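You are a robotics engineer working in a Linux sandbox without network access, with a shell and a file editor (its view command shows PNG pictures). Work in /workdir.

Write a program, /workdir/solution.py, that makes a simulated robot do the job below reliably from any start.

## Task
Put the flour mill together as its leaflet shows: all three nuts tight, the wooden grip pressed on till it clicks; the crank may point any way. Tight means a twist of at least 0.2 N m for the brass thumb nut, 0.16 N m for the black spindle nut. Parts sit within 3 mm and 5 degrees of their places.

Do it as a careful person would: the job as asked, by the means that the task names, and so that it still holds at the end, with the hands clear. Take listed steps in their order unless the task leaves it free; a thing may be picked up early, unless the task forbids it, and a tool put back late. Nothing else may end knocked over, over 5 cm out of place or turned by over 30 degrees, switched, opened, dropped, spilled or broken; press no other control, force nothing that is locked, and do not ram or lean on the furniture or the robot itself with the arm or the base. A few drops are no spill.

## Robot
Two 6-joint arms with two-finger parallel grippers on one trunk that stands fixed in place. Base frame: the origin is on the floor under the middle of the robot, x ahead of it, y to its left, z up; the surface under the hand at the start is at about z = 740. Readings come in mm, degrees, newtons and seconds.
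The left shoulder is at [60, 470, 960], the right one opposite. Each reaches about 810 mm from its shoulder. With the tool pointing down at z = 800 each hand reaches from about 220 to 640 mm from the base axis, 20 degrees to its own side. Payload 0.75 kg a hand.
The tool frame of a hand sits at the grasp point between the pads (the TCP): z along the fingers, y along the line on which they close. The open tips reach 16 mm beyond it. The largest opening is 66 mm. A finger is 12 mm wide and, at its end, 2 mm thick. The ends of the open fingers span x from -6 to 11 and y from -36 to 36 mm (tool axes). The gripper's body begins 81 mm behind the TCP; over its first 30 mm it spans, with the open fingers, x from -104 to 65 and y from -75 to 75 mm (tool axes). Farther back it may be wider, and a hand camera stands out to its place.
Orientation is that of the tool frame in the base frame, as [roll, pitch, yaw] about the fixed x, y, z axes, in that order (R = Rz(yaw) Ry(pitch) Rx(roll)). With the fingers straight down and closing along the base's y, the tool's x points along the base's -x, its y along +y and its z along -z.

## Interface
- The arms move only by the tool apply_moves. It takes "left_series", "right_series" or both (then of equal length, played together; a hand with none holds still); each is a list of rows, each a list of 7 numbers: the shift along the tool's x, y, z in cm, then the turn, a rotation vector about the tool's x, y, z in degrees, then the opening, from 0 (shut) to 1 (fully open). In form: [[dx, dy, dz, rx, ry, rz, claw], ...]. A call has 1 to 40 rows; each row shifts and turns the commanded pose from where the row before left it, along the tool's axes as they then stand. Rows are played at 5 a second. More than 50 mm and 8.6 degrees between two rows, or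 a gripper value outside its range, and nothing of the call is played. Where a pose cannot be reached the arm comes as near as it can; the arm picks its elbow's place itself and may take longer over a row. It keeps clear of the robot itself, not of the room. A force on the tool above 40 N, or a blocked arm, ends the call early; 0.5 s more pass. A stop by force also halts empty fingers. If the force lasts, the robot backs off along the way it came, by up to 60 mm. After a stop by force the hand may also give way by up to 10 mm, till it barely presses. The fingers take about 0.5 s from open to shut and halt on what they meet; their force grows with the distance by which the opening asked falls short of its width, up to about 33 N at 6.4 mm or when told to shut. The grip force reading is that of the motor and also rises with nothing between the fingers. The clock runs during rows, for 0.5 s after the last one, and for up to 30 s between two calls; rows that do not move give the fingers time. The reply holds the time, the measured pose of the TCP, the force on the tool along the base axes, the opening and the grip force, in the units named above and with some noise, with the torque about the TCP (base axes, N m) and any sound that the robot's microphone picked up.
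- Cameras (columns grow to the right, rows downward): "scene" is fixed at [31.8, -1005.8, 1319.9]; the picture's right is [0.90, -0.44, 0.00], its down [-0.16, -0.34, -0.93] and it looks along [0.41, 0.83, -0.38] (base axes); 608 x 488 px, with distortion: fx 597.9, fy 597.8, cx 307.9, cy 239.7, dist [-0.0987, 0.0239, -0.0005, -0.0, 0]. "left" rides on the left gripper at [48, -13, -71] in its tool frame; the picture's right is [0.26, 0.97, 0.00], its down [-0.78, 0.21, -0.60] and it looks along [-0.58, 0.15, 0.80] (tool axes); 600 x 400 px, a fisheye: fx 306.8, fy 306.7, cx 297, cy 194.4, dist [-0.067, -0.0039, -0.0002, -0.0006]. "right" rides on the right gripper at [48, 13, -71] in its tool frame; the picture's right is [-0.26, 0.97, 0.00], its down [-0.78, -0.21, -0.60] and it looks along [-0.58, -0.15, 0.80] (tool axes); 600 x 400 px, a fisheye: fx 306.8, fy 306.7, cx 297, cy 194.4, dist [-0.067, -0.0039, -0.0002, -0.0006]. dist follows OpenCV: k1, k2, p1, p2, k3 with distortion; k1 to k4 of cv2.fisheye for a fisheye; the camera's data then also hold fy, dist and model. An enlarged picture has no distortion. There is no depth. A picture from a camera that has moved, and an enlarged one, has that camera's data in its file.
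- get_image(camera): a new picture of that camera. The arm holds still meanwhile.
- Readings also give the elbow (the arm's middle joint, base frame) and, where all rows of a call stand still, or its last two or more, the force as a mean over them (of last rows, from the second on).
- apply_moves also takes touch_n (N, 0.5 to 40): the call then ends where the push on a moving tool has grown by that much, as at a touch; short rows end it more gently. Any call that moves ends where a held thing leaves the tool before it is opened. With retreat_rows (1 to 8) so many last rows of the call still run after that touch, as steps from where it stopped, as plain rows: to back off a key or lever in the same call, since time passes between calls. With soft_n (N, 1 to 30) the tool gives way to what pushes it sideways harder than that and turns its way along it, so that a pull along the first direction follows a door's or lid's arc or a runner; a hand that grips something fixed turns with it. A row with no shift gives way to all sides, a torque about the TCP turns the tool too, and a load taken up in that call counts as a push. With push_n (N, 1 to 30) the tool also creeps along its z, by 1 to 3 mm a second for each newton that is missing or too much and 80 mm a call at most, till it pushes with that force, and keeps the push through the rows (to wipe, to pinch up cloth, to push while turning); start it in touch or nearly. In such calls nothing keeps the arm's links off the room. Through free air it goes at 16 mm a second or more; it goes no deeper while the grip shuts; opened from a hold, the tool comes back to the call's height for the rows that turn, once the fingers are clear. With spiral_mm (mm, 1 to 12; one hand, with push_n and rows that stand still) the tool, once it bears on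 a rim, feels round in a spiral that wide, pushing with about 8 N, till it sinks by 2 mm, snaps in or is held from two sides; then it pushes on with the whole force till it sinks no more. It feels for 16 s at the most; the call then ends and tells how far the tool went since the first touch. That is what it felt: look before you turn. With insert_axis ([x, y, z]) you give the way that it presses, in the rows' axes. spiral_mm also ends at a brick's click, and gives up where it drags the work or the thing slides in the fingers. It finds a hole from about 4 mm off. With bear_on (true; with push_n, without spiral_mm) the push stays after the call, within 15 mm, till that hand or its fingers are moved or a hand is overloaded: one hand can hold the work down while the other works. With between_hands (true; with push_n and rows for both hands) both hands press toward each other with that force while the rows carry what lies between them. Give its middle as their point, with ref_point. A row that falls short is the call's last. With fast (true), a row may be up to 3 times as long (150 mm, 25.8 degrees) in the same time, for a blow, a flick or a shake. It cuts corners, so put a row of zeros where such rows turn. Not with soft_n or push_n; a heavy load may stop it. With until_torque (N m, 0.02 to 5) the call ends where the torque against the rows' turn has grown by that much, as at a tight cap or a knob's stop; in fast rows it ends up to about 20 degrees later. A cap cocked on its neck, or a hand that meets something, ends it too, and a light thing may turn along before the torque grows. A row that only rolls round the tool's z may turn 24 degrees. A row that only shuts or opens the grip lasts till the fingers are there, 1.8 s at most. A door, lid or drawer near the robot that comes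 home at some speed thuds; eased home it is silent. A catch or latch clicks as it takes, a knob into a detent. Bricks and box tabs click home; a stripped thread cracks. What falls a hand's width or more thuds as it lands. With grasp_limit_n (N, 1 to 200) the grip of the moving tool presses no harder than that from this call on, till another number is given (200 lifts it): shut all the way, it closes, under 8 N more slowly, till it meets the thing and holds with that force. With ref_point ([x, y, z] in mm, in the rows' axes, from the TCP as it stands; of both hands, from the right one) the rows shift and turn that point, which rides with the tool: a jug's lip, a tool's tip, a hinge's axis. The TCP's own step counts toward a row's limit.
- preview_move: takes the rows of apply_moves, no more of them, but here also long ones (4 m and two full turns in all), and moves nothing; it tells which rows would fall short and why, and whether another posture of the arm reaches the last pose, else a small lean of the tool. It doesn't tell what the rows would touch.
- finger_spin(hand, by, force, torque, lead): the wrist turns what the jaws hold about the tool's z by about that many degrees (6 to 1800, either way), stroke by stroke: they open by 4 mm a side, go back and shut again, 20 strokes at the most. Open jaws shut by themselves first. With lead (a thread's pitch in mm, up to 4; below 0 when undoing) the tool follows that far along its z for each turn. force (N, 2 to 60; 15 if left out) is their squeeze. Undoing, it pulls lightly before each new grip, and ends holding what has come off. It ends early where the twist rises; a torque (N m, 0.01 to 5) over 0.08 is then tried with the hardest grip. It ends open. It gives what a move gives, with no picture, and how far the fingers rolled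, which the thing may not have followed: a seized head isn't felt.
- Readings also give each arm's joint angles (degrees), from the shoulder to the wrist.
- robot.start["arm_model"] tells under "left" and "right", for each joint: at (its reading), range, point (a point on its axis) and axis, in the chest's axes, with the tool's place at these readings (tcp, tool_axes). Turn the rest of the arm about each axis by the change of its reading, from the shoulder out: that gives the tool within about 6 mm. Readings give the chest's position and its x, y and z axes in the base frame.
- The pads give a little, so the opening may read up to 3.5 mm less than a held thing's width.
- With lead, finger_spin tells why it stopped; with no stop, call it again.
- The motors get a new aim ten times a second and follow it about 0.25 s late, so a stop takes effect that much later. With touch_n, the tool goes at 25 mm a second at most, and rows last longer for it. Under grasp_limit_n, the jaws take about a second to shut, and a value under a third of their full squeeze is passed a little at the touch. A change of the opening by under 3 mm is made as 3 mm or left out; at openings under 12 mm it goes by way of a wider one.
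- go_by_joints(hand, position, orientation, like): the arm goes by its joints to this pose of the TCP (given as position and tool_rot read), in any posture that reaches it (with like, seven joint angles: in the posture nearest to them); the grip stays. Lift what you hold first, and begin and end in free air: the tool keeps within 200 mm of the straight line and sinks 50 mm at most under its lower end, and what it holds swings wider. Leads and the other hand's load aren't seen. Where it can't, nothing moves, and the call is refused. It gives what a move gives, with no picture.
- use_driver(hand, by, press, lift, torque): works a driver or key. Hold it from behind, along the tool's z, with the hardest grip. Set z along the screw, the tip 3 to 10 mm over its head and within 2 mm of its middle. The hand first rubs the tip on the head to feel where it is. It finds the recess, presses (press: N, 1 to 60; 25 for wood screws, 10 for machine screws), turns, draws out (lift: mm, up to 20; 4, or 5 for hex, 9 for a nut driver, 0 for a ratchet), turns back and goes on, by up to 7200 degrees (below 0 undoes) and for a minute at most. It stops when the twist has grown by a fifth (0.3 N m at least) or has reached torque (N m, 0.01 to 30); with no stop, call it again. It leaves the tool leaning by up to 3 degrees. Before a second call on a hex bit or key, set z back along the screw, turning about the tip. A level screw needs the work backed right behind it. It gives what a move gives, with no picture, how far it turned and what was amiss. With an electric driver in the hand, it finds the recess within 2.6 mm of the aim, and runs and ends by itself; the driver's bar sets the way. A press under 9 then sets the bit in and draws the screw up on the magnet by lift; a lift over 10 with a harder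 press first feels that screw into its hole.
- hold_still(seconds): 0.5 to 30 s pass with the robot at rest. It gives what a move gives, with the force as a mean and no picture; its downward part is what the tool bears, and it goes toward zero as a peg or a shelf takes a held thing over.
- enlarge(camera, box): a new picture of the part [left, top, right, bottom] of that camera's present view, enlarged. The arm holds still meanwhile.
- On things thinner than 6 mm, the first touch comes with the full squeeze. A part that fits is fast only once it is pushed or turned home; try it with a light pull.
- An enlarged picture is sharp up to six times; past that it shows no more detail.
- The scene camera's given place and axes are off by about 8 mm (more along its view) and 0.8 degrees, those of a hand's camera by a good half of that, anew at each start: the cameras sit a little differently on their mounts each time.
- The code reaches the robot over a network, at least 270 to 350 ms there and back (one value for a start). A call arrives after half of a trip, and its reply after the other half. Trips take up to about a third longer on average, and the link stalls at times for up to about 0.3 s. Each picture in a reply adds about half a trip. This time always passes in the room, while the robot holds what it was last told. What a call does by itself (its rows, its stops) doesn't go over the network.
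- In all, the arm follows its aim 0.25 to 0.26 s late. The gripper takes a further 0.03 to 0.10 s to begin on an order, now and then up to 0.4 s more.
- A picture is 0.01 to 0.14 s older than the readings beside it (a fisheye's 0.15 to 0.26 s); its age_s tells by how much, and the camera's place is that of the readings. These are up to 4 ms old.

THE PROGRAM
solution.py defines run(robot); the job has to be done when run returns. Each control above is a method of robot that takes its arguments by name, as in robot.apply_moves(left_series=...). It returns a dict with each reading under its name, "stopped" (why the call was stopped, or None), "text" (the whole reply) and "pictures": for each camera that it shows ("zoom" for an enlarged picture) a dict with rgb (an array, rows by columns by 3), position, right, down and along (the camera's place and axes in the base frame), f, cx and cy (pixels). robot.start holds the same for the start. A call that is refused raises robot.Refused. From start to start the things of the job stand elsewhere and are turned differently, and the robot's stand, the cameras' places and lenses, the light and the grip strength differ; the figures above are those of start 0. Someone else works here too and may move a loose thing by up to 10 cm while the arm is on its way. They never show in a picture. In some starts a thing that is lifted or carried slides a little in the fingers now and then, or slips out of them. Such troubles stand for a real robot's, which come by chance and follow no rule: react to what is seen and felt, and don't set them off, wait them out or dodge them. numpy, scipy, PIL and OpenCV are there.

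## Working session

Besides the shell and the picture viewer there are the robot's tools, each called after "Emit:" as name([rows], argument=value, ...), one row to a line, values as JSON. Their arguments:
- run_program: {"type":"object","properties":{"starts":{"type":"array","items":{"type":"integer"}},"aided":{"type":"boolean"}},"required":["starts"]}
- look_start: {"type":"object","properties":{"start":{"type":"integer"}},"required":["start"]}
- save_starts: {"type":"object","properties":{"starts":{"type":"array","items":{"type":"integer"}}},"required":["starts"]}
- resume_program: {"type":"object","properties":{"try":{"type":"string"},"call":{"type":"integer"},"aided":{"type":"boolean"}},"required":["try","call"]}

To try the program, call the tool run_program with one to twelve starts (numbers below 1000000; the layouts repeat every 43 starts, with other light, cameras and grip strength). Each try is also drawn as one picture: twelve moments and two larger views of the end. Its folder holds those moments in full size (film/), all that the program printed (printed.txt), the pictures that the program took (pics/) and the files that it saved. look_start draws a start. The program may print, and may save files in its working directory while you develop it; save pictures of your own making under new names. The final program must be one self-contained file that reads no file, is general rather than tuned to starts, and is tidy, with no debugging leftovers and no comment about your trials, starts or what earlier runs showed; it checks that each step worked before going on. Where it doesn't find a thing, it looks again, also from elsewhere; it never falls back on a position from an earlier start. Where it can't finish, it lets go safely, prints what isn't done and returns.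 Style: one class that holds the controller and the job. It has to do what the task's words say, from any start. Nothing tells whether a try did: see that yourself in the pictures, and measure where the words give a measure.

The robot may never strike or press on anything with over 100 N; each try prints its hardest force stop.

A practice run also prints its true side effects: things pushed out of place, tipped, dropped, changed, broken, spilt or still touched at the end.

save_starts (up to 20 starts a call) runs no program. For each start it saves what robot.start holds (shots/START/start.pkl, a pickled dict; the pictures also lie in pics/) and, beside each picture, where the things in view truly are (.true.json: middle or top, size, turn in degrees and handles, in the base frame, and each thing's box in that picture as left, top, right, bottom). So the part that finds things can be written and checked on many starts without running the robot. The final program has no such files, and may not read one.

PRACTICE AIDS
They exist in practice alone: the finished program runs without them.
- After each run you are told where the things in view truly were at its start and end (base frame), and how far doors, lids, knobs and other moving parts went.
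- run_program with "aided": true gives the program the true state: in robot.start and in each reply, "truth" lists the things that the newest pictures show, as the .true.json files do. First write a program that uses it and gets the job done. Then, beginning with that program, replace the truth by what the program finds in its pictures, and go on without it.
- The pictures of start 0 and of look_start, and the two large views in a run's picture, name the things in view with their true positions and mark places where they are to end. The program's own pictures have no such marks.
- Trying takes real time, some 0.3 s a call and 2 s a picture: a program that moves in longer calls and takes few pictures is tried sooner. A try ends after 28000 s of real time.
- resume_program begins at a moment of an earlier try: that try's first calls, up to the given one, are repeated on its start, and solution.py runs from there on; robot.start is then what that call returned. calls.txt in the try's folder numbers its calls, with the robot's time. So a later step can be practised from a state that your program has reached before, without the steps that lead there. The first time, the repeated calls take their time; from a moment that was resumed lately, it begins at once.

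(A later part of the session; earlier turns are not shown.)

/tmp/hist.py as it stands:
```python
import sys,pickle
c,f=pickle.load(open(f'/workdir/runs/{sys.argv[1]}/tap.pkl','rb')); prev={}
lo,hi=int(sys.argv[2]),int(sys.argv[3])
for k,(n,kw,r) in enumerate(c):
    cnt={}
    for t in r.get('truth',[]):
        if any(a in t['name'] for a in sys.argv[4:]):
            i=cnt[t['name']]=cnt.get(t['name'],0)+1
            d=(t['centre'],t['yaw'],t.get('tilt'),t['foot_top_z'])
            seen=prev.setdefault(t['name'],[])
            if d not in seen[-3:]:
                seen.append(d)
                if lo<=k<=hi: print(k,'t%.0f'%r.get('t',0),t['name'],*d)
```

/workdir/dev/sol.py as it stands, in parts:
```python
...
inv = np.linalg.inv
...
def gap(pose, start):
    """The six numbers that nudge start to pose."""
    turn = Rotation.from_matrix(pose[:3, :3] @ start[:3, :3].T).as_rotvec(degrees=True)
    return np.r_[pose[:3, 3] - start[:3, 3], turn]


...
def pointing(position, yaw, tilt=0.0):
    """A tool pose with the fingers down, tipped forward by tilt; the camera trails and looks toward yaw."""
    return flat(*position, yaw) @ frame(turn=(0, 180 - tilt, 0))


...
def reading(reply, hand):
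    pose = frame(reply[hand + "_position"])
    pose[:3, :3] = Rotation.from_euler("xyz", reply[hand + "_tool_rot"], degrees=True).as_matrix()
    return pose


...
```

Emit:
run_program(starts=[1,7,8,9], aided=true)

```text
start 1: the program ran to its end; ended at 659 s after 310 calls; force stops 1, the hardest at 40 N; side effects: none; picture: runs/040_start1/film.png
truly, at the start (base frame, mm): red mill body middle [535.0, 21.0, 835.0], turned -125.0 degrees; flour drawer middle [500.0, -155.0, 767.0], turned -90.0 degrees; grey millstone middle [443.0, 204.0, 759.0], turned -87.0 degrees; brass bush middle [516.0, 338.0, 754.0], turned -87.0 degrees; drive shaft middle [658.0, 201.0, 798.0], turned -87.0 degrees; beige millstone middle [437.0, 314.0, 760.0], turned -87.0 degrees; wooden stone casing middle [553.0, 208.0, 771.0], turned -87.0 degrees; copper hopper middle [624.0, 326.0, 770.0], turned -87.0 degrees; black pillar middle [677.0, -180.0, 791.0], turned -90.0 degrees; black pillar middle [677.0, -280.0, 791.0], turned -90.0 degrees; red bridge bar middle [620.0, -230.0, 762.0], turned -90.0 degrees; mill crank middle [558.0, -278.0, 765.0], turned -90.0 degrees; brass thumb nut middle [500.0, -235.0, 757.0], turned -90.0 degrees; brass thumb nut middle [500.0, -305.0, 757.0], turned -90.0 degrees; black spindle nut middle [440.0, -235.0, 758.0], turned -90.0 degrees; wooden crank grip middle [440.0, -305.0, 770.0], turned -90.0 degrees
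truly, at the end (base frame, mm): 
all done

start 7: the program ran to its end; ended at 852 s after 360 calls; force stops 1, the hardest at 56 N; side effects: none; picture: runs/040_start7/film.png
truly, at the start (base frame, mm): red mill body middle [536.0, 41.0, 835.0], turned -105.0 degrees; flour drawer middle [500.0, -155.0, 767.0], turned -90.0 degrees; grey millstone middle [450.0, 210.0, 759.0], turned -90.0 degrees; brass bush middle [530.0, 340.0, 754.0], turned -90.0 degrees; drive shaft middle [665.0, 195.0, 798.0], turned -90.0 degrees; beige millstone middle [450.0, 320.0, 760.0], turned -90.0 degrees; wooden stone casing middle [560.0, 208.0, 771.0], turned -90.0 degrees; copper hopper middle [637.0, 322.0, 770.0], turned -90.0 degrees; black pillar middle [677.0, -180.0, 791.0], turned -90.0 degrees; black pillar middle [677.0, -280.0, 791.0], turned -90.0 degrees; red bridge bar middle [620.0, -230.0, 762.0], turned -90.0 degrees; mill crank middle [558.0, -278.0, 765.0], turned -90.0 degrees; brass thumb nut middle [500.0, -235.0, 757.0], turned -90.0 degrees; brass thumb nut middle [500.0, -305.0, 757.0], turned -90.0 degrees; black spindle nut middle [440.0, -235.0, 758.0], turned -90.0 degrees; wooden crank grip middle [440.0, -305.0, 770.0], turned -90.0 degrees
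truly, at the end (base frame, mm): red mill body middle [311.0, 3.0, 835.0], turned -28.0 degrees; flour drawer middle [500.0, -155.0, 767.0], turned -90.0 degrees; grey millstone middle [450.0, 210.0, 759.0], turned -90.0 degrees; brass bush middle [499.0, 324.0, 754.0], turned -91.0 degrees; drive shaft middle [303.0, 286.0, 788.0], turned 172.0 degrees; beige millstone middle [447.0, 323.0, 760.0], turned -93.0 degrees; wooden stone casing middle [560.0, 208.0, 771.0], turned -90.0 degrees; copper hopper middle [637.0, 322.0, 770.0], turned -90.0 degrees; black pillar middle [677.0, -180.0, 791.0], turned -90.0 degrees; black pillar middle [677.0, -280.0, 791.0], turned -90.0 degrees; red bridge bar middle [620.0, -230.0, 762.0], turned -90.0 degrees; mill crank middle [535.0, -249.0, 765.0], turned -91.0 degrees; brass thumb nut middle [289.0, -195.0, 747.0], turned 167.0 degrees; brass thumb nut middle [500.0, -305.0, 757.0], turned -90.0 degrees; black spindle nut middle [431.0, -210.0, 758.0], turned -78.0 degrees; wooden crank grip middle [441.0, -305.0, 770.0], turned -90.0 degrees
all done

start 8: the program ran to its end; ended at 2507 s after 884 calls; force stops 0; side effects: none; picture: runs/040_start8/film.png
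truly, at the start (base frame, mm): red mill body middle [563.0, 20.0, 835.0], turned -66.0 degrees; flour drawer middle [500.0, -155.0, 767.0], turned -90.0 degrees; grey millstone middle [435.0, 194.0, 759.0], turned -89.0 degrees; brass bush middle [512.0, 325.0, 754.0], turned -89.0 degrees; drive shaft middle [650.0, 183.0, 798.0], turned -89.0 degrees; beige millstone middle [433.0, 304.0, 760.0], turned -89.0 degrees; wooden stone casing middle [545.0, 194.0, 771.0], turned -89.0 degrees; copper hopper middle [620.0, 309.0, 770.0], turned -89.0 degrees; black pillar middle [677.0, -180.0, 791.0], turned -90.0 degrees; black pillar middle [677.0, -280.0, 791.0], turned -90.0 degrees; red bridge bar middle [620.0, -230.0, 762.0], turned -90.0 degrees; mill crank middle [558.0, -278.0, 765.0], turned -90.0 degrees; brass thumb nut middle [500.0, -235.0, 757.0], turned -90.0 degrees; brass thumb nut middle [500.0, -305.0, 757.0], turned -90.0 degrees; black spindle nut middle [440.0, -235.0, 758.0], turned -90.0 degrees; wooden crank grip middle [440.0, -305.0, 770.0], turned -90.0 degrees
truly, at the end (base frame, mm): red mill body middle [312.0, 0.0, 835.0], turned -28.0 degrees; flour drawer middle [477.0, -150.0, 767.0], turned -102.0 degrees; grey millstone middle [435.0, 194.0, 759.0], turned -89.0 degrees; drive shaft middle [555.0, 194.0, 801.0], turned -90.0 degrees; beige millstone middle [433.0, 304.0, 760.0], turned -89.0 degrees; wooden stone casing middle [545.0, 194.0, 771.0], turned -89.0 degrees; copper hopper middle [620.0, 309.0, 770.0], turned -89.0 degrees; black pillar middle [681.0, -180.0, 791.0], turned -90.0 degrees; black pillar middle [681.0, -280.0, 791.0], turned -89.0 degrees; red bridge bar middle [583.0, -204.0, 754.0], turned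 -96.0 degrees; mill crank middle [534.0, -272.0, 765.0], turned -91.0 degrees; brass thumb nut middle [504.0, -234.0, 757.0], turned -90.0 degrees; brass thumb nut middle [462.0, -273.0, 757.0], turned -88.0 degrees; black spindle nut middle [298.0, -273.0, 757.0], turned 39.0 degrees; wooden crank grip middle [434.0, -499.0, 752.0], turned -118.0 degrees; crank board middle [559.0, -229.0, 752.0], turned -90.0 degrees
all done

start 9: the program ran to its end; ended at 786 s after 316 calls; force stops 0; side effects: none; picture: runs/040_start9/film.png
truly, at the start (base frame, mm): red mill body middle [515.0, 0.0, 835.0], turned -79.0 degrees; flour drawer middle [500.0, -155.0, 767.0], turned -90.0 degrees; grey millstone middle [452.0, 197.0, 759.0], turned -92.0 degrees; brass bush middle [536.0, 325.0, 754.0], turned -92.0 degrees; drive shaft middle [666.0, 176.0, 798.0], turned -92.0 degrees; beige millstone middle [455.0, 307.0, 760.0], turned -92.0 degrees; wooden stone casing middle [562.0, 192.0, 771.0], turned -92.0 degrees; copper hopper middle [642.0, 304.0, 770.0], turned -92.0 degrees; black pillar middle [677.0, -180.0, 791.0], turned -90.0 degrees; black pillar middle [677.0, -280.0, 791.0], turned -90.0 degrees; red bridge bar middle [620.0, -230.0, 762.0], turned -90.0 degrees; mill crank middle [558.0, -278.0, 765.0], turned -90.0 degrees; brass thumb nut middle [500.0, -235.0, 757.0], turned -90.0 degrees; brass thumb nut middle [500.0, -305.0, 757.0], turned -90.0 degrees; black spindle nut middle [440.0, -235.0, 758.0], turned -90.0 degrees; wooden crank grip middle [440.0, -305.0, 770.0], turned -90.0 degrees
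truly, at the end (base frame, mm): red mill body middle [302.0, -5.0, 835.0], turned -27.0 degrees; flour drawer middle [500.0, -155.0, 767.0], turned -90.0 degrees; grey millstone middle [452.0, 197.0, 759.0], turned -92.0 degrees; brass bush middle [541.0, 300.0, 754.0], turned -92.0 degrees; drive shaft middle [621.0, 218.0, 759.0], turned 154.0 degrees; beige millstone middle [455.0, 307.0, 760.0], turned -92.0 degrees; wooden stone casing middle [580.0, 183.0, 771.0], turned -67.0 degrees; copper hopper middle [627.0, 275.0, 770.0], turned -93.0 degrees; black pillar middle [677.0, -180.0, 791.0], turned -90.0 degrees; black pillar middle [677.0, -280.0, 791.0], turned -90.0 degrees; red bridge bar middle [620.0, -230.0, 762.0], turned -90.0 degrees; mill crank middle [559.0, -278.0, 765.0], turned -89.0 degrees; brass thumb nut middle [500.0, -235.0, 757.0], turned -90.0 degrees; brass thumb nut middle [504.0, -305.0, 757.0], turned -87.0 degrees; black spindle nut middle [434.0, -204.0, 758.0], turned -67.0 degrees; wooden crank grip middle [295.0, -209.0, 760.0], turned -16.0 degrees
all done
```

```bash
cd /workdir; for s in 1 7 8 9; do echo "== $s"; grep "^note\|plan_turn\|   est\|Traceback\|Error" runs/040_start$s/log.txt | cut -c1-230; done
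```

```text
== 1
note missing []
note dropped spindle nut [ 411. -222.  863.]
   est spindle nut [ 341.5 -251.9  754.8] z 745.7..764.0 yaw 56.2 lean 176.4 true [([349.0, -250.0, 748.0], [740.0, 757.0], -36.0, 180)]
   plan_turn spindle nut right cost 23.8 lean 176 -> 90 tool tilt 43 -> 45 [ 297. -276.  757.] 0.5s
   plan_turn spindle nut right cost 33.0 lean 90 -> 0 tool tilt 45 -> 45 [ 300. -210.  740.] 0.4s
note the spindle nut is not where it was
   est spindle nut [ 240.6 -210.7  753.2] z 744.2..762.2 yaw 63.3 lean 177.3 true [([248.0, -208.0, 748.0], [740.0, 757.0], 2.0, 180)]
   plan_turn spindle nut left cost 21.0 lean 177 -> 90 tool tilt 47 -> 45 [303. 284. 757.] 0.4s
note the fingers missed the spindle nut
   plan_turn spindle nut left cost 20.4 lean 178 -> 90 tool tilt 43 -> 45 [303. 284. 757.] 0.4s
note the fingers missed the spindle nut
note FAILED spindle nut the fingers missed the spindle nut
   plan_turn spindle nut left cost 21.0 lean 180 -> 90 tool tilt 45 -> 45 [303. 284. 757.] 0.4s
note FAILED spindle nut the way was blocked
note dropped shaft [492. 217. 874.]
   est shaft [506.  252.4 761. ] z 750.7..771.4 yaw 43.7 lean 91.2 true [([658.0, 201.0, 798.0], [750.0, 846.0], -87.0, 0)]
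   plan_turn shaft left cost 298.1 lean 91 -> 0 tool tilt 31 -> 60 [299. 209. 740.] 0.8s
   est shaft [298.1 207.8 814.6] z 766.5..862.7 yaw -196.6 lean 0.7 true [([658.0, 201.0, 798.0], [750.0, 846.0], -87.0, 0)]
note recovered shaft
note dropped grip [ 441. -282.  881.]
   est grip [ 236.4 -231.1  798.3] z 779.5..817.1 yaw -7.9 lean 6.3 true [([440.0, -305.0, 770.0], [750.0, 790.0], -90.0, 0)]
note the fingers missed the grip
note the fingers missed the grip
note the fingers missed the grip
note FAILED grip the fingers missed the grip
note FAILED bush the bush is not where it was
note dropped hopper [594. 302. 861.]
   est hopper [587.9 302.9 773.1] z 753.4..792.8 yaw -92.4 lean 0.1 true [([624.0, 326.0, 770.0], [750.0, 791.0], -87.0, 0)]
   est hopper [589.3 303.9 791.6] z 771.2..812.1 yaw -92.3 lean 1.2 true [([624.0, 326.0, 770.0], [750.0, 791.0], -87.0, 0)]
note recovered hopper
== 7
note missing []
note dropped spindle nut [ 422. -220.  894.]
   est spindle nut [ 422.8 -215.7  759.7] z 751.2..768.3 yaw -64.7 lean 0.4 true [([427.0, -211.0, 758.0], [750.0, 767.0], -78.0, 0)]
   est spindle nut [ 422.5 -216.   786. ] z 777.4..794.6 yaw -64.3 lean 0.9 true [([426.0, -212.0, 783.0], [774.0, 791.0], -78.0, 0)]
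note recovered spindle nut
   plan_turn thumb nut 2 right cost 47.6 lean 180 -> 90 tool tilt 45 -> 45 [ 302. -212.  753.] 0.5s
   plan_turn thumb nut 2 left cost 22.6 lean 90 -> 0 tool tilt 45 -> 45 [300. 280. 740.] 0.4s
note FAILED thumb nut 2 the way was blocked
note dropped shaft [511. 230. 867.]
   est shaft [506.4 280.8 760.2] z 750.0..770.4 yaw -3.2 lean 90.7 true [([509.0, 282.0, 759.0], [743.0, 775.0], 86.0, 91)]
   plan_turn shaft left cost 157.2 lean 91 -> 90 tool tilt 1 -> 0 [329. 316. 752.] 0.9s
   plan_turn shaft left cost 17.3 lean 90 -> 0 tool tilt 30 -> 60 [299. 282. 740.] 0.9s
   est shaft [299.6 281.6 815. ] z 766.9..863.1 yaw 55.5 lean 0.6 true [([303.0, 284.0, 814.0], [766.0, 862.0], 176.0, 0)]
note recovered shaft
note FAILED grip the grip is not where it was
note dropped crank [ 529. -219.  874.]
   est crank [ 531.5 -255.6  764.3] z 748.9..779.7 yaw -91.5 lean 1.0 true [([532.0, -251.0, 765.0], [750.0, 780.0], -91.0, 0)]
   est crank [ 528.1 -255.4  788.7] z 773.3..804.1 yaw -91.0 lean 0.6 true [([530.0, -252.0, 786.0], [770.0, 801.0], -91.0, 1)]
note recovered crank
note dropped bush [489. 323. 870.]
   est bush [495.2 321.  756.9] z 752.7..761.1 yaw -103.7 lean 0.1 true [([499.0, 324.0, 754.0], [750.0, 759.0], -91.0, 0)]
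   est bush [494.8 320.9 779.9] z 775.7..784.0 yaw -103.7 lean 0.1 true [([497.0, 323.0, 777.0], [773.0, 782.0], -91.0, 0)]
note recovered bush
== 8
note missing []
note dropped thumb nut 1 [ 457. -276.  862.]
   est thumb nut 1 [ 458.7 -276.1  754.8] z 747.7..762.0 yaw -74.9 lean 1.4 true [([500.0, -235.0, 757.0], [750.0, 764.0], -90.0, 0), ([459.0, -273.0, 757.0], [750.0, 764.0], -88.0, 0)]
   est thumb nut 1 [ 459.5 -275.6  784.5] z 777.3..791.7 yaw -74.8 lean 1.9 true [([500.0, -235.0, 757.0], [750.0, 764.0], -90.0, 0), ([461.0, -273.0, 783.0], [776.0, 790.0], -88.0, 0)]
note recovered thumb nut 1
   plan_turn spindle nut right cost 26.2 lean 180 -> 90 tool tilt 45 -> 45 [ 303. -284.  757.] 0.6s
   plan_turn spindle nut right cost 32.8 lean 90 -> 0 tool tilt 45 -> 45 [ 300. -210.  740.] 0.4s
note FAILED spindle nut the fingers missed the spindle nut
note dropped shaft [505. 186. 880.]
note the shaft was not found
   est shaft [ 704.3 -172.1  788.8] z 740.0..837.7 yaw -66.6 lean 8.7 true [([555.0, 194.0, 801.0], [785.0, 817.0], -90.0, 91)]
note the shaft is not where it was
   est shaft [ 708.9 -171.4  788.8] z 740.0..837.6 yaw -10.5 lean 7.7 true [([555.0, 194.0, 801.0], [785.0, 817.0], -90.0, 91)]
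note the shaft is not where it was
note FAILED shaft the shaft is not where it was
note dropped grip [ 454. -296.  855.]
   est grip [ 526.6 -232.7  758.1] z 740.0..776.3 yaw -80.4 lean 2.5 true [([434.0, -499.0, 752.0], [735.0, 770.0], -118.0, 83)]
note the grip is not where it was
   est grip [ 507.7 -237.8  757.8] z 740.0..775.5 yaw -88.4 lean 0.6 true [([434.0, -499.0, 752.0], [735.0, 770.0], -118.0, 83)]
note the fingers met something on their way to the grip
note the fingers met something on their way to the grip
note FAILED grip the fingers met something on their way to the grip
note dropped crank [ 530. -239.  878.]
   est crank [ 531.9 -276.1  762. ] z 746.6..777.4 yaw -91.4 lean 0.8 true [([530.0, -272.0, 765.0], [750.0, 780.0], -91.0, 0)]
note the crank cannot be taken where it is
note the crank cannot be taken where it is
note the crank cannot be taken where it is
note FAILED crank the crank cannot be taken where it is
note dropped bridge [ 573. -204.  867.]
   est bridge [ 580.4 -208.7  754.3] z 750.0..758.6 yaw 83.3 lean 0.2 true [([581.0, -205.0, 754.0], [750.0, 758.0], -96.0, 0)]
   est bridge [ 578.7 -210.6  768.6] z 763.9..773.3 yaw 83.1 lean 0.7 true [([579.0, -207.0, 767.0], [762.0, 772.0], -97.0, 1)]
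note recovered bridge
== 9
note missing []
note dropped spindle nut [ 431. -214.  894.]
   est spindle nut [ 436.8 -203.9  760.1] z 751.6..768.7 yaw -66.6 lean 0.4 true [([433.0, -205.0, 758.0], [750.0, 767.0], -67.0, 0)]
   est spindle nut [ 436.8 -203.4  785.1] z 776.5..793.7 yaw -66.8 lean 0.6 true [([433.0, -205.0, 782.0], [774.0, 791.0], -68.0, 0)]
note recovered spindle nut
   plan_turn thumb nut 2 right cost 27.3 lean 180 -> 90 tool tilt 45 -> 45 [ 298. -277.  753.] 0.4s
note FAILED thumb nut 2 the fingers met something on their way to the thumb nut 2
note dropped shaft [540. 215. 868.]
   est shaft [677.1 240.7 752.9] z 740.0..765.9 yaw -49.4 lean 85.7 true [([647.0, 236.0, 760.0], [746.0, 774.0], 58.0, 92)]
   plan_turn shaft left cost 448.2 lean 86 -> 90 tool tilt 4 -> 0 [342. 333. 752.] 0.9s
note the fingers missed the shaft
   plan_turn shaft left cost 427.0 lean 92 -> 90 tool tilt 2 -> 0 [342. 333. 752.] 0.9s
note the fingers met something on their way to the shaft
   plan_turn shaft left cost 340.3 lean 91 -> 90 tool tilt 1 -> 0 [342. 333. 752.] 0.9s
note the fingers met something on their way to the shaft
note FAILED shaft the fingers met something on their way to the shaft
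note dropped grip [ 441. -267.  890.]
   est grip [ 335.6 -273.9  754. ] z 740.0..767.9 yaw -6.8 lean 81.4 true [([330.0, -277.0, 752.0], [732.0, 772.0], -96.0, 82)]
   plan_turn grip right cost 29.7 lean 81 -> 0 tool tilt 26 -> 55 [ 300. -210.  740.] 0.3s
   est grip [ 301.4 -208.   784.9] z 767.1..802.6 yaw 73.1 lean 0.3 true [([296.0, -209.0, 786.0], [766.0, 806.0], -17.0, 0)]
note recovered grip
note FAILED crank the crank cannot be taken where it is
note dropped bush [537. 304. 889.]
   est bush [544.2 303.3 756.7] z 752.6..760.9 yaw -85.7 lean 0.2 true [([541.0, 300.0, 754.0], [750.0, 759.0], -93.0, 0)]
   est bush [544.4 300.9 780.9] z 776.7..785.1 yaw -85.6 lean 0.2 true [([541.0, 298.0, 778.0], [774.0, 783.0], -92.0, 0)]
note recovered bush
```

```bash
cd /workdir && f=runs/040_start1/log.txt; n=$(grep -n "note dropped spindle" $f | cut -d: -f1); sed -n "$n,$((n+118))p" $f | cut -c1-200; python3 /tmp/hist.py 040_start1 60 200 "spindle nut"
```

```text
note dropped spindle nut [ 411. -222.  863.]
checkpoint dropspindle nut call 115
> recover #115 t264 spindle nut
> find #115 t264 spindle nut
> search #115 t264
   #116 right to [ 234. -287.  990.] err [-0.2 -0.5  9.4 -0.2  0.7  0.1] F [4. 4. 2.] w 66.0
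   #116 left  to [181. 162. 980.] err [-0.5  0.8  1.4 -0.4  0.1  0.3] F [-2.  3. -1.] w 65.6
   v070 right body          ok  0.85 n 256 u0.6 [ 0.7 -0.4 -0.2 -0.  -0.1  0. ] 0.2s
   guesses [('spindle nut', np.float64(0.91), 176, 342.0, -252.0, 763.0), ('spindle nut', np.float64(0.85), 0, 342.0, -252.0, 741.0), ('spindle nut', np.float64(0.56), 75, 363.0, -245.0, 730.0)]
   guesses [('spindle nut', np.float64(0.91), 176, 342.0, -252.0, 763.0), ('spindle nut', np.float64(0.85), 0, 342.0, -252.0, 741.0), ('spindle nut', np.float64(0.56), 75, 363.0, -245.0, 730.0)]
   guesses [('spindle nut', np.float64(0.91), 176, 342.0, -252.0, 763.0), ('spindle nut', np.float64(0.85), 0, 342.0, -252.0, 741.0), ('spindle nut', np.float64(0.56), 75, 363.0, -245.0, 730.0)]
> search #119 t270 340
   est spindle nut [ 341.5 -251.9  754.8] z 745.7..764.0 yaw 56.2 lean 176.4 true [([349.0, -250.0, 748.0], [740.0, 757.0], -36.0, 180)]
> stand_up #119 t270 spindle nut
   plan_turn spindle nut right cost 23.8 lean 176 -> 90 tool tilt 43 -> 45 [ 297. -276.  757.] 0.5s
> grasp #119 t270 spindle nut 23.763629733176447 right
   #120 right to [ 342. -257.  836.] err [ 1.2 -0.4 -4.2 -0.8  0.1  0.3] F [1. 0. 3.] w 66.0
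   #120 left  to [181. 162. 980.] err [-0.2 -0.5 -0.6  0.1  0.2  0.3] F [-2.  3. -1.] w 65.6
   v073 right spindle nut   ok  0.70 n 376 u1.9 [ 2.5 -0.3 -1.8  0.2 -3.   0. ] 0.6s
   #122 right to [ 344. -258.  784.] err [ 0.5 -1.   0.  -0.2 -0.1  0.1] F [2. 0. 2.] w 66.0
   v074 right spindle nut   ok  0.63 n 462 u0.6 [ 0.6  0.1 -0.1 -0.1  0.   0. ] 0.6s
   #124 squeeze {'right': 54} [(53.7, 0.1)]
   #125 right to [ 344. -258.  763.] err [ 0.4 -0.1  0.2  0.2 -0.  -0.1] F [-5. -0.  4.] w 53.7
   #126 squeeze {'right': 0} [(32.6, 32.9)]
   #127 right to [ 345. -257.  789.] err [ 0.4  0.6  2.   0.1 -0.   0. ] F [ 4.  1. -6.] w 32.6
   v075 right spindle nut   ok  0.74 n 395 u2.2 [ 0.1  2.  -0.8  1.1 -1.2  0.3] 0.6s
> set_down #128 t294 right
   #129 apply_moves None right hand out of reach, approached as far as the arm can: row 28 (row 28: the arm would meet the robot's body; short by 21.0 mm and 0.0 degrees)
   #129 right to [ 295. -274.  789.] err [-3.1  1.7 42.3  0.2  0.7 -0.1] F [1. 1. 3.] w 32.6
   v076 right spindle nut   ok  0.77 n 397 u0.8 [ 0.  -0.  -0.1  0.1  0.1 -0.1] 0.2s
   #131 apply_moves None right hand out of reach, approached as far as the arm can: row 1 (row 1: the arm would meet the robot's body; short by 9.0 mm and 1.0 degrees)
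   #131 right to [ 295. -274.  770.] err [-3.2  1.4 60.9  0.2  0.8 -0.2] F [1. 1. 3.] w 32.6
   #132 apply_moves None right hand out of reach, approached as far as the arm can: row 1 (row 1: the arm would meet the robot's body; short by 9.0 mm and 1.0 degrees)
   #132 right to [ 295. -274.  762.] err [-3.3  1.2 68.3  0.2  0.8 -0.1] F [-0.  2.  3.] w 32.6 strain [0. 0. 0. 0. 0. 0.]
   #133 right to [ 292. -272.  831.] err [-0.1 -0.1 -0.1 -0.1 -0.1  0. ] F [-0. -1.  2.] w 32.6
   #134 squeeze {'right': 41} [(40.8, 0.1)]
   #135 right to [ 291. -272.  850.] err [-0.4 -2.  -2.  -0.7  0.2  0.2] F [-1. -1. -5.] w 40.8
   #136 squeeze {'right': 66} [(66.0, 0.1)]
   plan_turn spindle nut right cost 33.0 lean 90 -> 0 tool tilt 45 -> 45 [ 300. -210.  740.] 0.4s
> grasp #136 t310 spindle nut 32.96340076817842 right
   #137 right to [ 310. -293.  845.] err [ 1.3 -1.8 -1.3 -0.5 -0.3  0.6] F [2. 0. 2.] w 66.0
   #137 left  to [181. 162. 980.] err [-0.5  0.7  2.1 -0.2 -0.5 -0.6] F [ 2. -4.  0.] w 65.6
   v077 right spindle nut   REJ -0.00 n 381 u0.3 [ 0.5  0.6  0.1 -0.  -0.   0.9] 0.6s
! Setback in grasp the spindle nut is not where it was
! Setback in stand_up the spindle nut is not where it was
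note the spindle nut is not where it was
> recover #138 t319 spindle nut
> find #138 t319 spindle nut
> search #138 t319
   #139 right to [ 125. -353.  990.] err [-0.2 -0.1  6.   1.5 -0.1 -0.6] F [3. 4. 2.] w 66.0
   #139 left  to [181. 162. 980.] err [-0.2 -0.3 -1.3  0.2  0.  -0.2] F [-1.  3. -1.] w 65.6
   v078 right body          ok  0.81 n 585 u1.5 [ 1.8 -0.7 -0.4 -0.1 -0.1 -0.1] 0.2s
   guesses [('spindle nut', np.float64(0.87), 177, 241.0, -211.0, 762.0), ('spindle nut', np.float64(0.81), 0, 242.0, -208.0, 739.0), ('spindle nut', np.float64(0.54), 76, 245.0, -206.0, 752.0), ('spi
   guesses [('spindle nut', np.float64(0.87), 177, 241.0, -211.0, 762.0), ('spindle nut', np.float64(0.81), 0, 242.0, -208.0, 739.0), ('spindle nut', np.float64(0.54), 76, 245.0, -206.0, 752.0), ('spi
   guesses [('spindle nut', np.float64(0.87), 177, 241.0, -211.0, 762.0), ('spindle nut', np.float64(0.81), 0, 242.0, -208.0, 739.0), ('spindle nut', np.float64(0.54), 76, 245.0, -206.0, 752.0), ('spi
> search #143 t326 340
   est spindle nut [ 240.6 -210.7  753.2] z 744.2..762.2 yaw 63.3 lean 177.3 true [([248.0, -208.0, 748.0], [740.0, 757.0], 2.0, 180)]
> stand_up #143 t326 spindle nut
   plan_turn spindle nut left cost 21.0 lean 177 -> 90 tool tilt 47 -> 45 [303. 284. 757.] 0.4s
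> grasp #143 t326 spindle nut 21.04917935302523 left
   #144 left  to [ 241. -205.  833.] err [ 1.   3.8 -8.9  0.9  0.2  0. ] F [0. 1. 2.] w 65.6
   #144 right to [ 179. -165.  980.] err [ 0.1 -0.3 -7.9 -1.4  0.5 -0.1] F [-1. -4. -1.] w 66.0
   v082 left  spindle nut   ok  0.67 n 458 u1.9 [ 2.2  4.9 -1.9  1.6 -2.2  0. ] 0.6s
   #146 left  to [ 242. -200.  782.] err [ 5.7 -1.3  5.  -0.3 -0.3  0.3] F [-1.  4.  3.] w 65.6
   v083 left  spindle nut   JLT 0.68 n 448 u0.8 [-0.2 -0.7  0.   1.9  0.2 -0. ] 0.6s
   #148 squeeze {'left': 54} [(53.7, 0.0)]
   #149 apply_moves None left hand out of reach, approached as far as the arm can: row 2 (row 2: the arm would meet the robot's body; short by 8.0 mm and 1.0 degrees)
   #149 left  to [ 242. -201.  762.] err [ 6.8  0.8 19.9 -1.9 -0.3  0.8] F [-2.  7.  4.] w 53.7
   #150 apply_moves None left hand out of reach, approached as far as the arm can: row 1 (row 1: the arm would meet the robot's body; short by 18.0 mm and 2.0 degrees)
   #150 left  to [ 242. -201.  762.] err [ 6.8  0.7 19.8 -1.9 -0.3  0.8] F [-2.  7.  4.] w 53.7
   #151 apply_moves None left hand out of reach, approached as far as the arm can: row 1 (row 1: the arm would meet the robot's body; short by 18.0 mm and 2.0 degrees)
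   #151 left  to [ 242. -201.  762.] err [ 6.8  0.7 19.7 -1.9 -0.3  0.8] F [-1.  7.  4.] w 53.7
   #152 squeeze {'left': 0} [(0.0, 25.2)]
! Setback in grasp the fingers missed the spindle nut
! Setback in stand_up the fingers missed the spindle nut
note the fingers missed the spindle nut
   #153 left  to [ 249. -201.  782.] err [-0.   0.  -0.2 -0.   0.1 -0.1] F [0. 3. 4.] w 0.0
   #154 squeeze {'left': 7.0} [(6.1, 0.1)]
   #155 left  to [ 249. -200.  822.] err [ -8.2   2.3 -15.9   1.1   0.6  -0.9] F [  4. -14.  -5.] w 6.1
   #156 squeeze {'left': 66} [(66.0, 0.0)]
> stand_up #156 t358 spindle nut
   plan_turn spindle nut left cost 20.4 lean 178 -> 90 tool tilt 43 -> 45 [303. 284. 757.] 0.4s
> grasp #156 t358 spindle nut 20.386475153435867 left
   #157 left  to [ 241. -201.  832.] err [ 9.9  3.4  5.5 -0.3  0.9  1.5] F [2. 1. 4.] w 66.0
   #157 right to [ 179. -165.  980.] err [-1.5 -0.8 -6.4 -0.7  0.9 -0.3] F [ 1.  7. -1.] w 65.6
   v084 left  spindle nut   ok  0.66 n 304 u2.0 [ 0.1  1.   0.8 -0.6  0.1 -0. ] 0.5s
   #159 apply_moves None left hand out of reach, approached as far as the arm can: row 4 (row 4: the arm would meet the robot's body; short by 10.0 mm and 0.0 degrees)
   #159 left  to [ 241. -200.  782.] err [ 4.2  0.1 32.1  0.2  0.1  0.9] F [ 2. -0.  4.] w 66.0
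   v085 left  spindle nut   ok  0.67 n 493 u2.3 [-0.6  0.3 -0.6 -0.8 -0.3  0. ] 0.6s
   #161 squeeze {'left': 54} [(54.1, 0.1)]
   #162 apply_moves None left hand out of reach, approached as far as the arm can: row 1 (row 1: the arm would meet the robot's body; short by 12.0 mm and 1.0 degrees)
   #162 left  to [ 240. -200.  762.] err [ 4.4  0.9 49.3  1.   0.2  0.7] F [ 3. -2.  3.] w 54.1
   #163 apply_moves None left hand out of reach, approached as far as the arm can: row 1 (row 1: the arm would meet the robot's body; short by 19.0 mm and 1.0 degrees)
   #163 left  to [ 240. -200.  762.] err [ 4.2  0.9 48.5  1.1  0.2  0.6] F [1. 2. 3.] w 54.1
   #164 apply_moves None left hand out of reach, approached as far as the arm can: row 1 (row 1: the arm would meet the robot's body; short by 19.0 mm and 1.0 degrees)
   #164 left  to [ 240. -200.  762.] err [ 4.1  1.  48.2  1.1  0.1  0.7] F [1. 2. 4.] w 54.1
   #165 squeeze {'left': 0} [(0.0, 25.9)]
! Setback in grasp the fingers missed the spindle nut
! Setback in stand_up the fingers missed the spindle nut
note the fingers missed the spindle nut
   #166 left  to [ 242. -198.  807.] err [-0.2  0.  -0.3  0.   0.  -0.1] F [-1.  6.  2.] w 0.0
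   #167 squeeze {'left': 7.0} [(6.1, 0.0)]
   #168 left  to [ 242. -199.  846.] err [ -4.8   8.7 -43.1   3.6   1.2  -0. ] F [  5. -19. -15.] w 6.1
   #169 squeeze {'left': 66} [(66.0, 0.1)]
note FAILED spindle nut the fingers missed the spindle nut
> stand_up #169 t378 spindle nut
   plan_turn spindle nut left cost 21.0 lean 180 -> 90 tool tilt 45 -> 45 [303. 284. 757.] 0.4s
> grasp #169 t378 spindle nut 21.038039960525687 left
   #170 apply_moves stopped in row 4 (left hand): the force on the tool passed its limit at 40 N (the readings are from after the stop) (hand on the robot's body); the commanded pose is now the measur
   #170 left  to [ 242. -200.  831.] err [  2.5  16.3 -21.7   7.5   0.3  15.7] F [ 2. -6.  1.] w 66.0
   #170 right to [ 179. -165.  980.] err [-1.2 -0.9 -3.1 -0.3  0.5  0.1] F [1. 2. 2.] w 66.0
! Setback in grasp the way was blocked
! Setback in stand_up the way was blocked
note FAILED spindle nut the way was blocked
> stand_up #170 t380 shaft
   plan shaft left cost 14.6 tilt 25 swing 28 place 4.3 [290   0] 1.2s
> grasp #170 t380 shaft 14.571818506592836 left
   #171 left  to [654. 203. 925.] err [-0.6  3.4 -5.6 -0.3  0.2  0. ] F [-15.   8.  -2.] w 66.0
   #171 right to [ 179. -165.  980.] err [-1.3 -0.5  1.7  0.2 -0.   0.2] F [ 1.  3. -2.] w 66.0
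110 t255 black spindle nut [440.0, -234.0, 759.0] -90.0 0 [750.0, 767.0]
111 t257 black spindle nut [439.0, -234.0, 781.0] -90.0 0 [773.0, 790.0]
113 t262 black spindle nut [420.0, -220.0, 868.0] -83.0 44 [846.0, 891.0]
114 t264 black spindle nut [349.0, -250.0, 748.0] -36.0 180 [740.0, 757.0]
126 t292 black spindle nut [349.0, -250.0, 749.0] -36.0 180 [740.0, 757.0]
127 t294 black spindle nut [350.0, -249.0, 776.0] -36.0 180 [767.0, 784.0]
128 t0 black spindle nut [349.0, -249.0, 776.0] -36.0 180 [767.0, 784.0]
129 t302 black spindle nut [304.0, -282.0, 822.0] 37.0 91 [798.0, 845.0]
131 t303 black spindle nut [304.0, -282.0, 821.0] 37.0 91 [798.0, 845.0]
134 t307 black spindle nut [248.0, -208.0, 748.0] 2.0 180 [740.0, 757.0]
```

View /workdir/runs/040_start8/film.png

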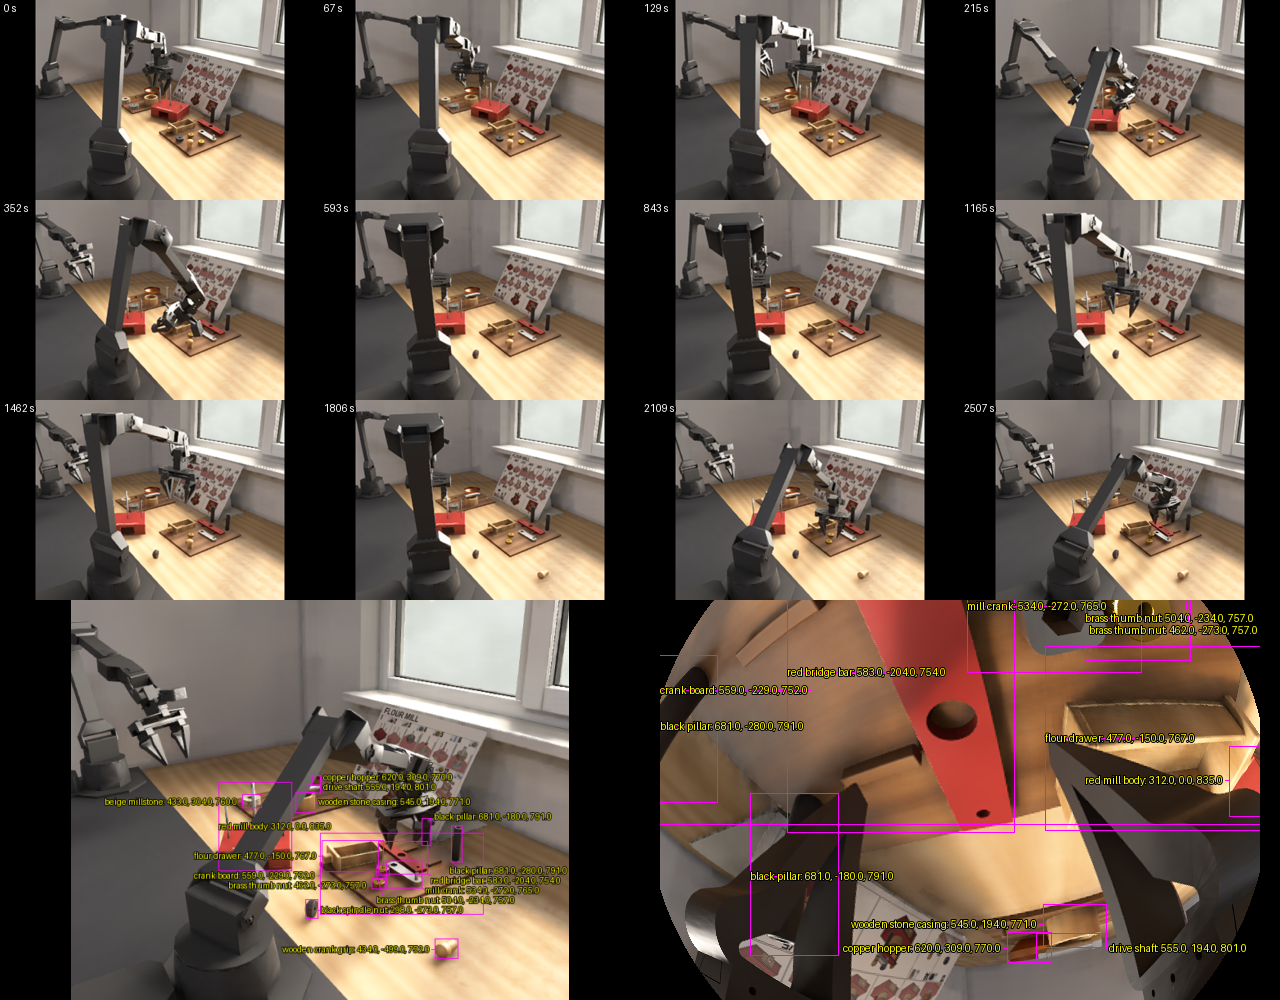

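```bash
cd /workdir && grep -h "robot's body" runs/0[2-4]*/log.txt -A1 | grep " to \[" | cut -c1-100 | awk '{$1=""; print}' | sort | uniq | head -40; grep -rh "preview" runs/*/calls.txt | head -3; grep -n "preview" dev/*.py | head
```

```text
 left to [ 240. -200. 762.] err [ 4.1 1. 48.2 1.1 0.1 0.7] F [1. 2. 4.] w 54.1
 left to [ 240. -200. 762.] err [ 4.2 0.9 48.5 1.1 0.2 0.6] F [1. 2. 3.] w 54.1
 left to [ 240. -200. 762.] err [ 4.4 0.9 49.3 1. 0.2 0.7] F [ 3. -2. 3.] w 54.1
 left to [ 241. -200. 782.] err [ 4.2 0.1 32.1 0.2 0.1 0.9] F [ 2. -0. 4.] w 66.0
 left to [ 242. -200. 831.] err [ 2.5 16.3 -21.7 7.5 0.3 15.7] F [ 2. -6. 1.] w 66.
 left to [ 242. -201. 762.] err [ 6.8 0.7 19.7 -1.9 -0.3 0.8] F [-1. 7. 4.] w 53.7
 left to [ 242. -201. 762.] err [ 6.8 0.7 19.8 -1.9 -0.3 0.8] F [-2. 7. 4.] w 53.7
 left to [ 242. -201. 762.] err [ 6.8 0.8 19.9 -1.9 -0.3 0.8] F [-2. 7. 4.] w 53.7
 right to [ 290. -267. 762.] err [-1.5 -0.1 69.5 0.6 0.3 -0.2] F [-0. 0. 2.] w 54.1
 right to [ 290. -267. 762.] err [-1.5 0.2 69.9 0.6 0.3 -0.2] F [ 0. -0. 2.] w 54.1
 right to [ 290. -267. 762.] err [-1.6 0.1 69.8 0.6 0.3 -0.2] F [-0. 1. 2.] w 54.1
 right to [ 290. -267. 795.] err [-1.4 0.3 38. 0.5 0.3 -0.2] F [1. 1. 3.] w 65.9
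 right to [ 295. -274. 762.] err [-3.3 1.2 68.3 0.2 0.8 -0.1] F [-0. 2. 3.] w 32.6 stra
 right to [ 295. -274. 770.] err [-3.2 1.4 60.9 0.2 0.8 -0.2] F [1. 1. 3.] w 32.6
 right to [ 295. -274. 789.] err [-3.1 1.7 42.3 0.2 0.7 -0.1] F [1. 1. 3.] w 32.6
48 84.1 s preview_move
49 84.4 s preview_move
50 84.8 s preview_move
```

```bash
cd /workdir && cp solution.py /tmp/solution_dev.py && cat dev/sol.py > solution.py && cat >> solution.py <<'E'

def run(robot):
    import pickle
    out = []
    for hand, sign in (("right", -1), ("left", 1)):
        start = reading(robot.start, hand)
        for y in ((-270, 200, -470) if hand == "right" else (0,)):
            for tilt in (0, 30, 45, 60, -30, -45):
                for yaw in range(-135, 181, 45):
                    if hand == "left" and tilt not in (0, 45): continue
                    if y != -270 and hand == "right" and (tilt not in (0, 45, -45) or yaw % 90): continue
                    for z in (762, 800):
                        goal = pointing((400, y, z), yaw, tilt)
                        first = gap(inv(start) @ goal, np.eye(4)); step = goal[:3, :3].T @ (-6 * X) / 10
                        rows = [[*(first[:3] / 10), *first[3:], 1]] + [[*step, 0, 0, 0, 1]] * 39
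                        try: r = robot.preview_move(**{hand + "_series": [[float(v) for v in row] for row in rows]}); text = r["text"]
                        except robot.Refused as e: text = "refused " + str(e)
                        out.append((hand, y, z, tilt, yaw, text))
    pickle.dump(out, open("probe.pkl", "wb"))
E
for s in 7 9; do f=runs/040_start$s/log.txt; n=$(grep -n "plan_turn thumb nut 2" $f | head -1| cut -d: -f1); m=$(grep -n "FAILED thumb nut 2" $f | head -1| cut -d: -f1); sed -n "$n,${m}p" $f | grep -v squeeze | cut -c1-250; done
```

```text
   plan_turn thumb nut 2 right cost 47.6 lean 180 -> 90 tool tilt 45 -> 45 [ 302. -212.  753.] 0.5s
> grasp #137 t300 thumb nut 2 47.61781919325231 right
   #138 right to [ 499. -243.  829.] err [ 1.1  1.   1.2 -0.  -0.5  0.2] F [ 2. -0.  2.] w 65.7
   #138 left  to [183. 163. 978.] err [ 0.5 -1.3  2.7 -0.6 -0.   0.5] F [-1. -3. -1.] w 65.7
   #139 right to [ 499. -243.  779.] err [ 0.3 -0.8 -0.6 -0.2  0.4 -0.2] F [-5. -2.  4.] w 65.7
   #141 right to [ 499. -243.  760.] err [ 2.1  0.5  5.5  0.5 -0.6  0.2] F [-4. -1.  9.] w 45.6
   #142 right to [ 499. -243.  760.] err [ 2.7  2.6  5.2  0.7 -0.7 -0.2] F [-2. -0. 12.] w 45.6
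   #143 right to [ 499. -243.  760.] err [ 2.9  1.3  5.   0.5 -0.6 -0.1] F [-4. -0. 17.] w 45.6
   #145 right to [ 501. -241.  791.] err [ -5.9  -4.4 -15.9  -1.5   1.6  -0.1] F [ 5.  1. -7.] w 22.8
> set_down #145 t321 right
   #147 right to [ 308. -217.  782.] err [ 2.4  0.8  0.9  0.1 -0.1  0.3] F [-4. -3.  3.] w 22.8
   #148 right to [ 308. -217.  763.] err [-2.4 -1.3 -0.3 -0.1  0.1 -0.1] F [2. 0. 2.] w 22.8
   #149 right to [ 308. -217.  755.] err [0.2 0.1 5.1 0.4 0.3 0.2] F [-8. -8. 17.] w 23.0 strain [ 0.1  0.6  0.1  0.1 -0.9 -0.2]
   #150 right to [ 308. -217.  761.] err [ 1.4  1.  -0.   0.1 -0.1 -0. ] F [-6. -3.  4.] w 22.9
   #152 right to [ 310. -216.  797.] err [-1.   0.1 -1.2 -0.2  0.4 -0.4] F [ 4.  2. -5.] w 32.9
   plan_turn thumb nut 2 left cost 22.6 lean 90 -> 0 tool tilt 45 -> 45 [300. 280. 740.] 0.4s
> grasp #153 t346 thumb nut 2 22.59622255901305 left
   #154 apply_moves stopped in row 18 (right hand): the force on the tool passed its limit at 56 N (the readings are from after the stop) (hand on the other arm); the commanded pose is now the measured one left hand out of reach, approached as far as
   #154 left  to [ 289. -199.  837.] err [-2.9 28.2 66.5 -3.1  3.8  3. ] F [ 2. -9. -1.] w 65.7
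   #154 right to [ 183. -163.  978.] err [ 50.8 -39.6 -49.7  -0.8  -1.6  12.8] F [-0. -2.  1.] w 65.9
! Setback in grasp the way was blocked
! Setback in stand_up the way was blocked
note FAILED thumb nut 2 the way was blocked
   plan_turn thumb nut 2 right cost 27.3 lean 180 -> 90 tool tilt 45 -> 45 [ 298. -277.  753.] 0.4s
> grasp #119 t291 thumb nut 2 27.31766285987858 right
   #120 right to [ 513. -307.  828.] err [-1.1 -2.1  1.3 -0.1 -0.1  0.2] F [-1.  0.  2.] w 66.0
   #120 left  to [181. 160. 978.] err [ 0.1  1.4 -3.6  0.4  0.  -0.2] F [-0.  1.  1.] w 65.7
   #121 right to [ 513. -307.  778.] err [ 0.9 -0.1 -0.2 -0.1  0.  -0.2] F [-6. -2.  3.] w 66.0
   #123 right to [ 513. -307.  761.] err [ 4.6  1.9  9.1  0.7 -0.5 -0.2] F [-6. -1. 13.] w 46.2
! Setback in grasp the fingers met something on their way to the thumb nut 2
! Setback in stand_up the fingers met something on their way to the thumb nut 2
note FAILED thumb nut 2 the fingers met something on their way to the thumb nut 2
```

Emit:
run_program(starts=[0])

```text
start 0: the program ran to its end; ended at 58 s after 176 calls; force stops 0; side effects: none; picture: runs/041_start0/film.png
truly, at the start (base frame, mm): red mill body middle [543.0, 32.0, 835.0], turned -117.0 degrees; flour drawer middle [500.0, -155.0, 767.0], turned -90.0 degrees; grey millstone middle [450.0, 210.0, 759.0], turned -90.0 degrees; brass bush middle [530.0, 340.0, 754.0], turned -90.0 degrees; drive shaft middle [665.0, 195.0, 798.0], turned -90.0 degrees; beige millstone middle [450.0, 320.0, 760.0], turned -90.0 degrees; wooden stone casing middle [560.0, 208.0, 771.0], turned -90.0 degrees; copper hopper middle [637.0, 322.0, 770.0], turned -90.0 degrees; black pillar middle [677.0, -180.0, 791.0], turned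 -90.0 degrees; black pillar middle [677.0, -280.0, 791.0], turned -90.0 degrees; red bridge bar middle [620.0, -230.0, 762.0], turned -90.0 degrees; mill crank middle [558.0, -278.0, 765.0], turned -90.0 degrees; brass thumb nut middle [500.0, -235.0, 757.0], turned -90.0 degrees; brass thumb nut middle [500.0, -305.0, 757.0], turned -90.0 degrees; black spindle nut middle [440.0, -235.0, 758.0], turned -90.0 degrees; wooden crank grip middle [440.0, -305.0, 770.0], turned -90.0 degrees
truly, at the end (base frame, mm): red mill body middle [543.0, 32.0, 835.0], turned -117.0 degrees; flour drawer middle [500.0, -155.0, 767.0], turned -90.0 degrees; grey millstone middle [450.0, 210.0, 759.0], turned -90.0 degrees; brass bush middle [530.0, 340.0, 754.0], turned -90.0 degrees; drive shaft middle [665.0, 195.0, 798.0], turned -90.0 degrees; beige millstone middle [450.0, 320.0, 760.0], turned -90.0 degrees; wooden stone casing middle [560.0, 208.0, 771.0], turned -90.0 degrees; copper hopper middle [637.0, 322.0, 770.0], turned -90.0 degrees; black pillar middle [677.0, -180.0, 791.0], turned -90.0 degrees; black pillar middle [677.0, -280.0, 791.0], turned -90.0 degrees; red bridge bar middle [620.0, -230.0, 762.0], turned -90.0 degrees; mill crank middle [558.0, -278.0, 765.0], turned -90.0 degrees; brass thumb nut middle [500.0, -235.0, 757.0], turned -90.0 degrees; brass thumb nut middle [500.0, -305.0, 757.0], turned -90.0 degrees; black spindle nut middle [440.0, -235.0, 758.0], turned -90.0 degrees; wooden crank grip middle [440.0, -305.0, 770.0], turned -90.0 degrees
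```

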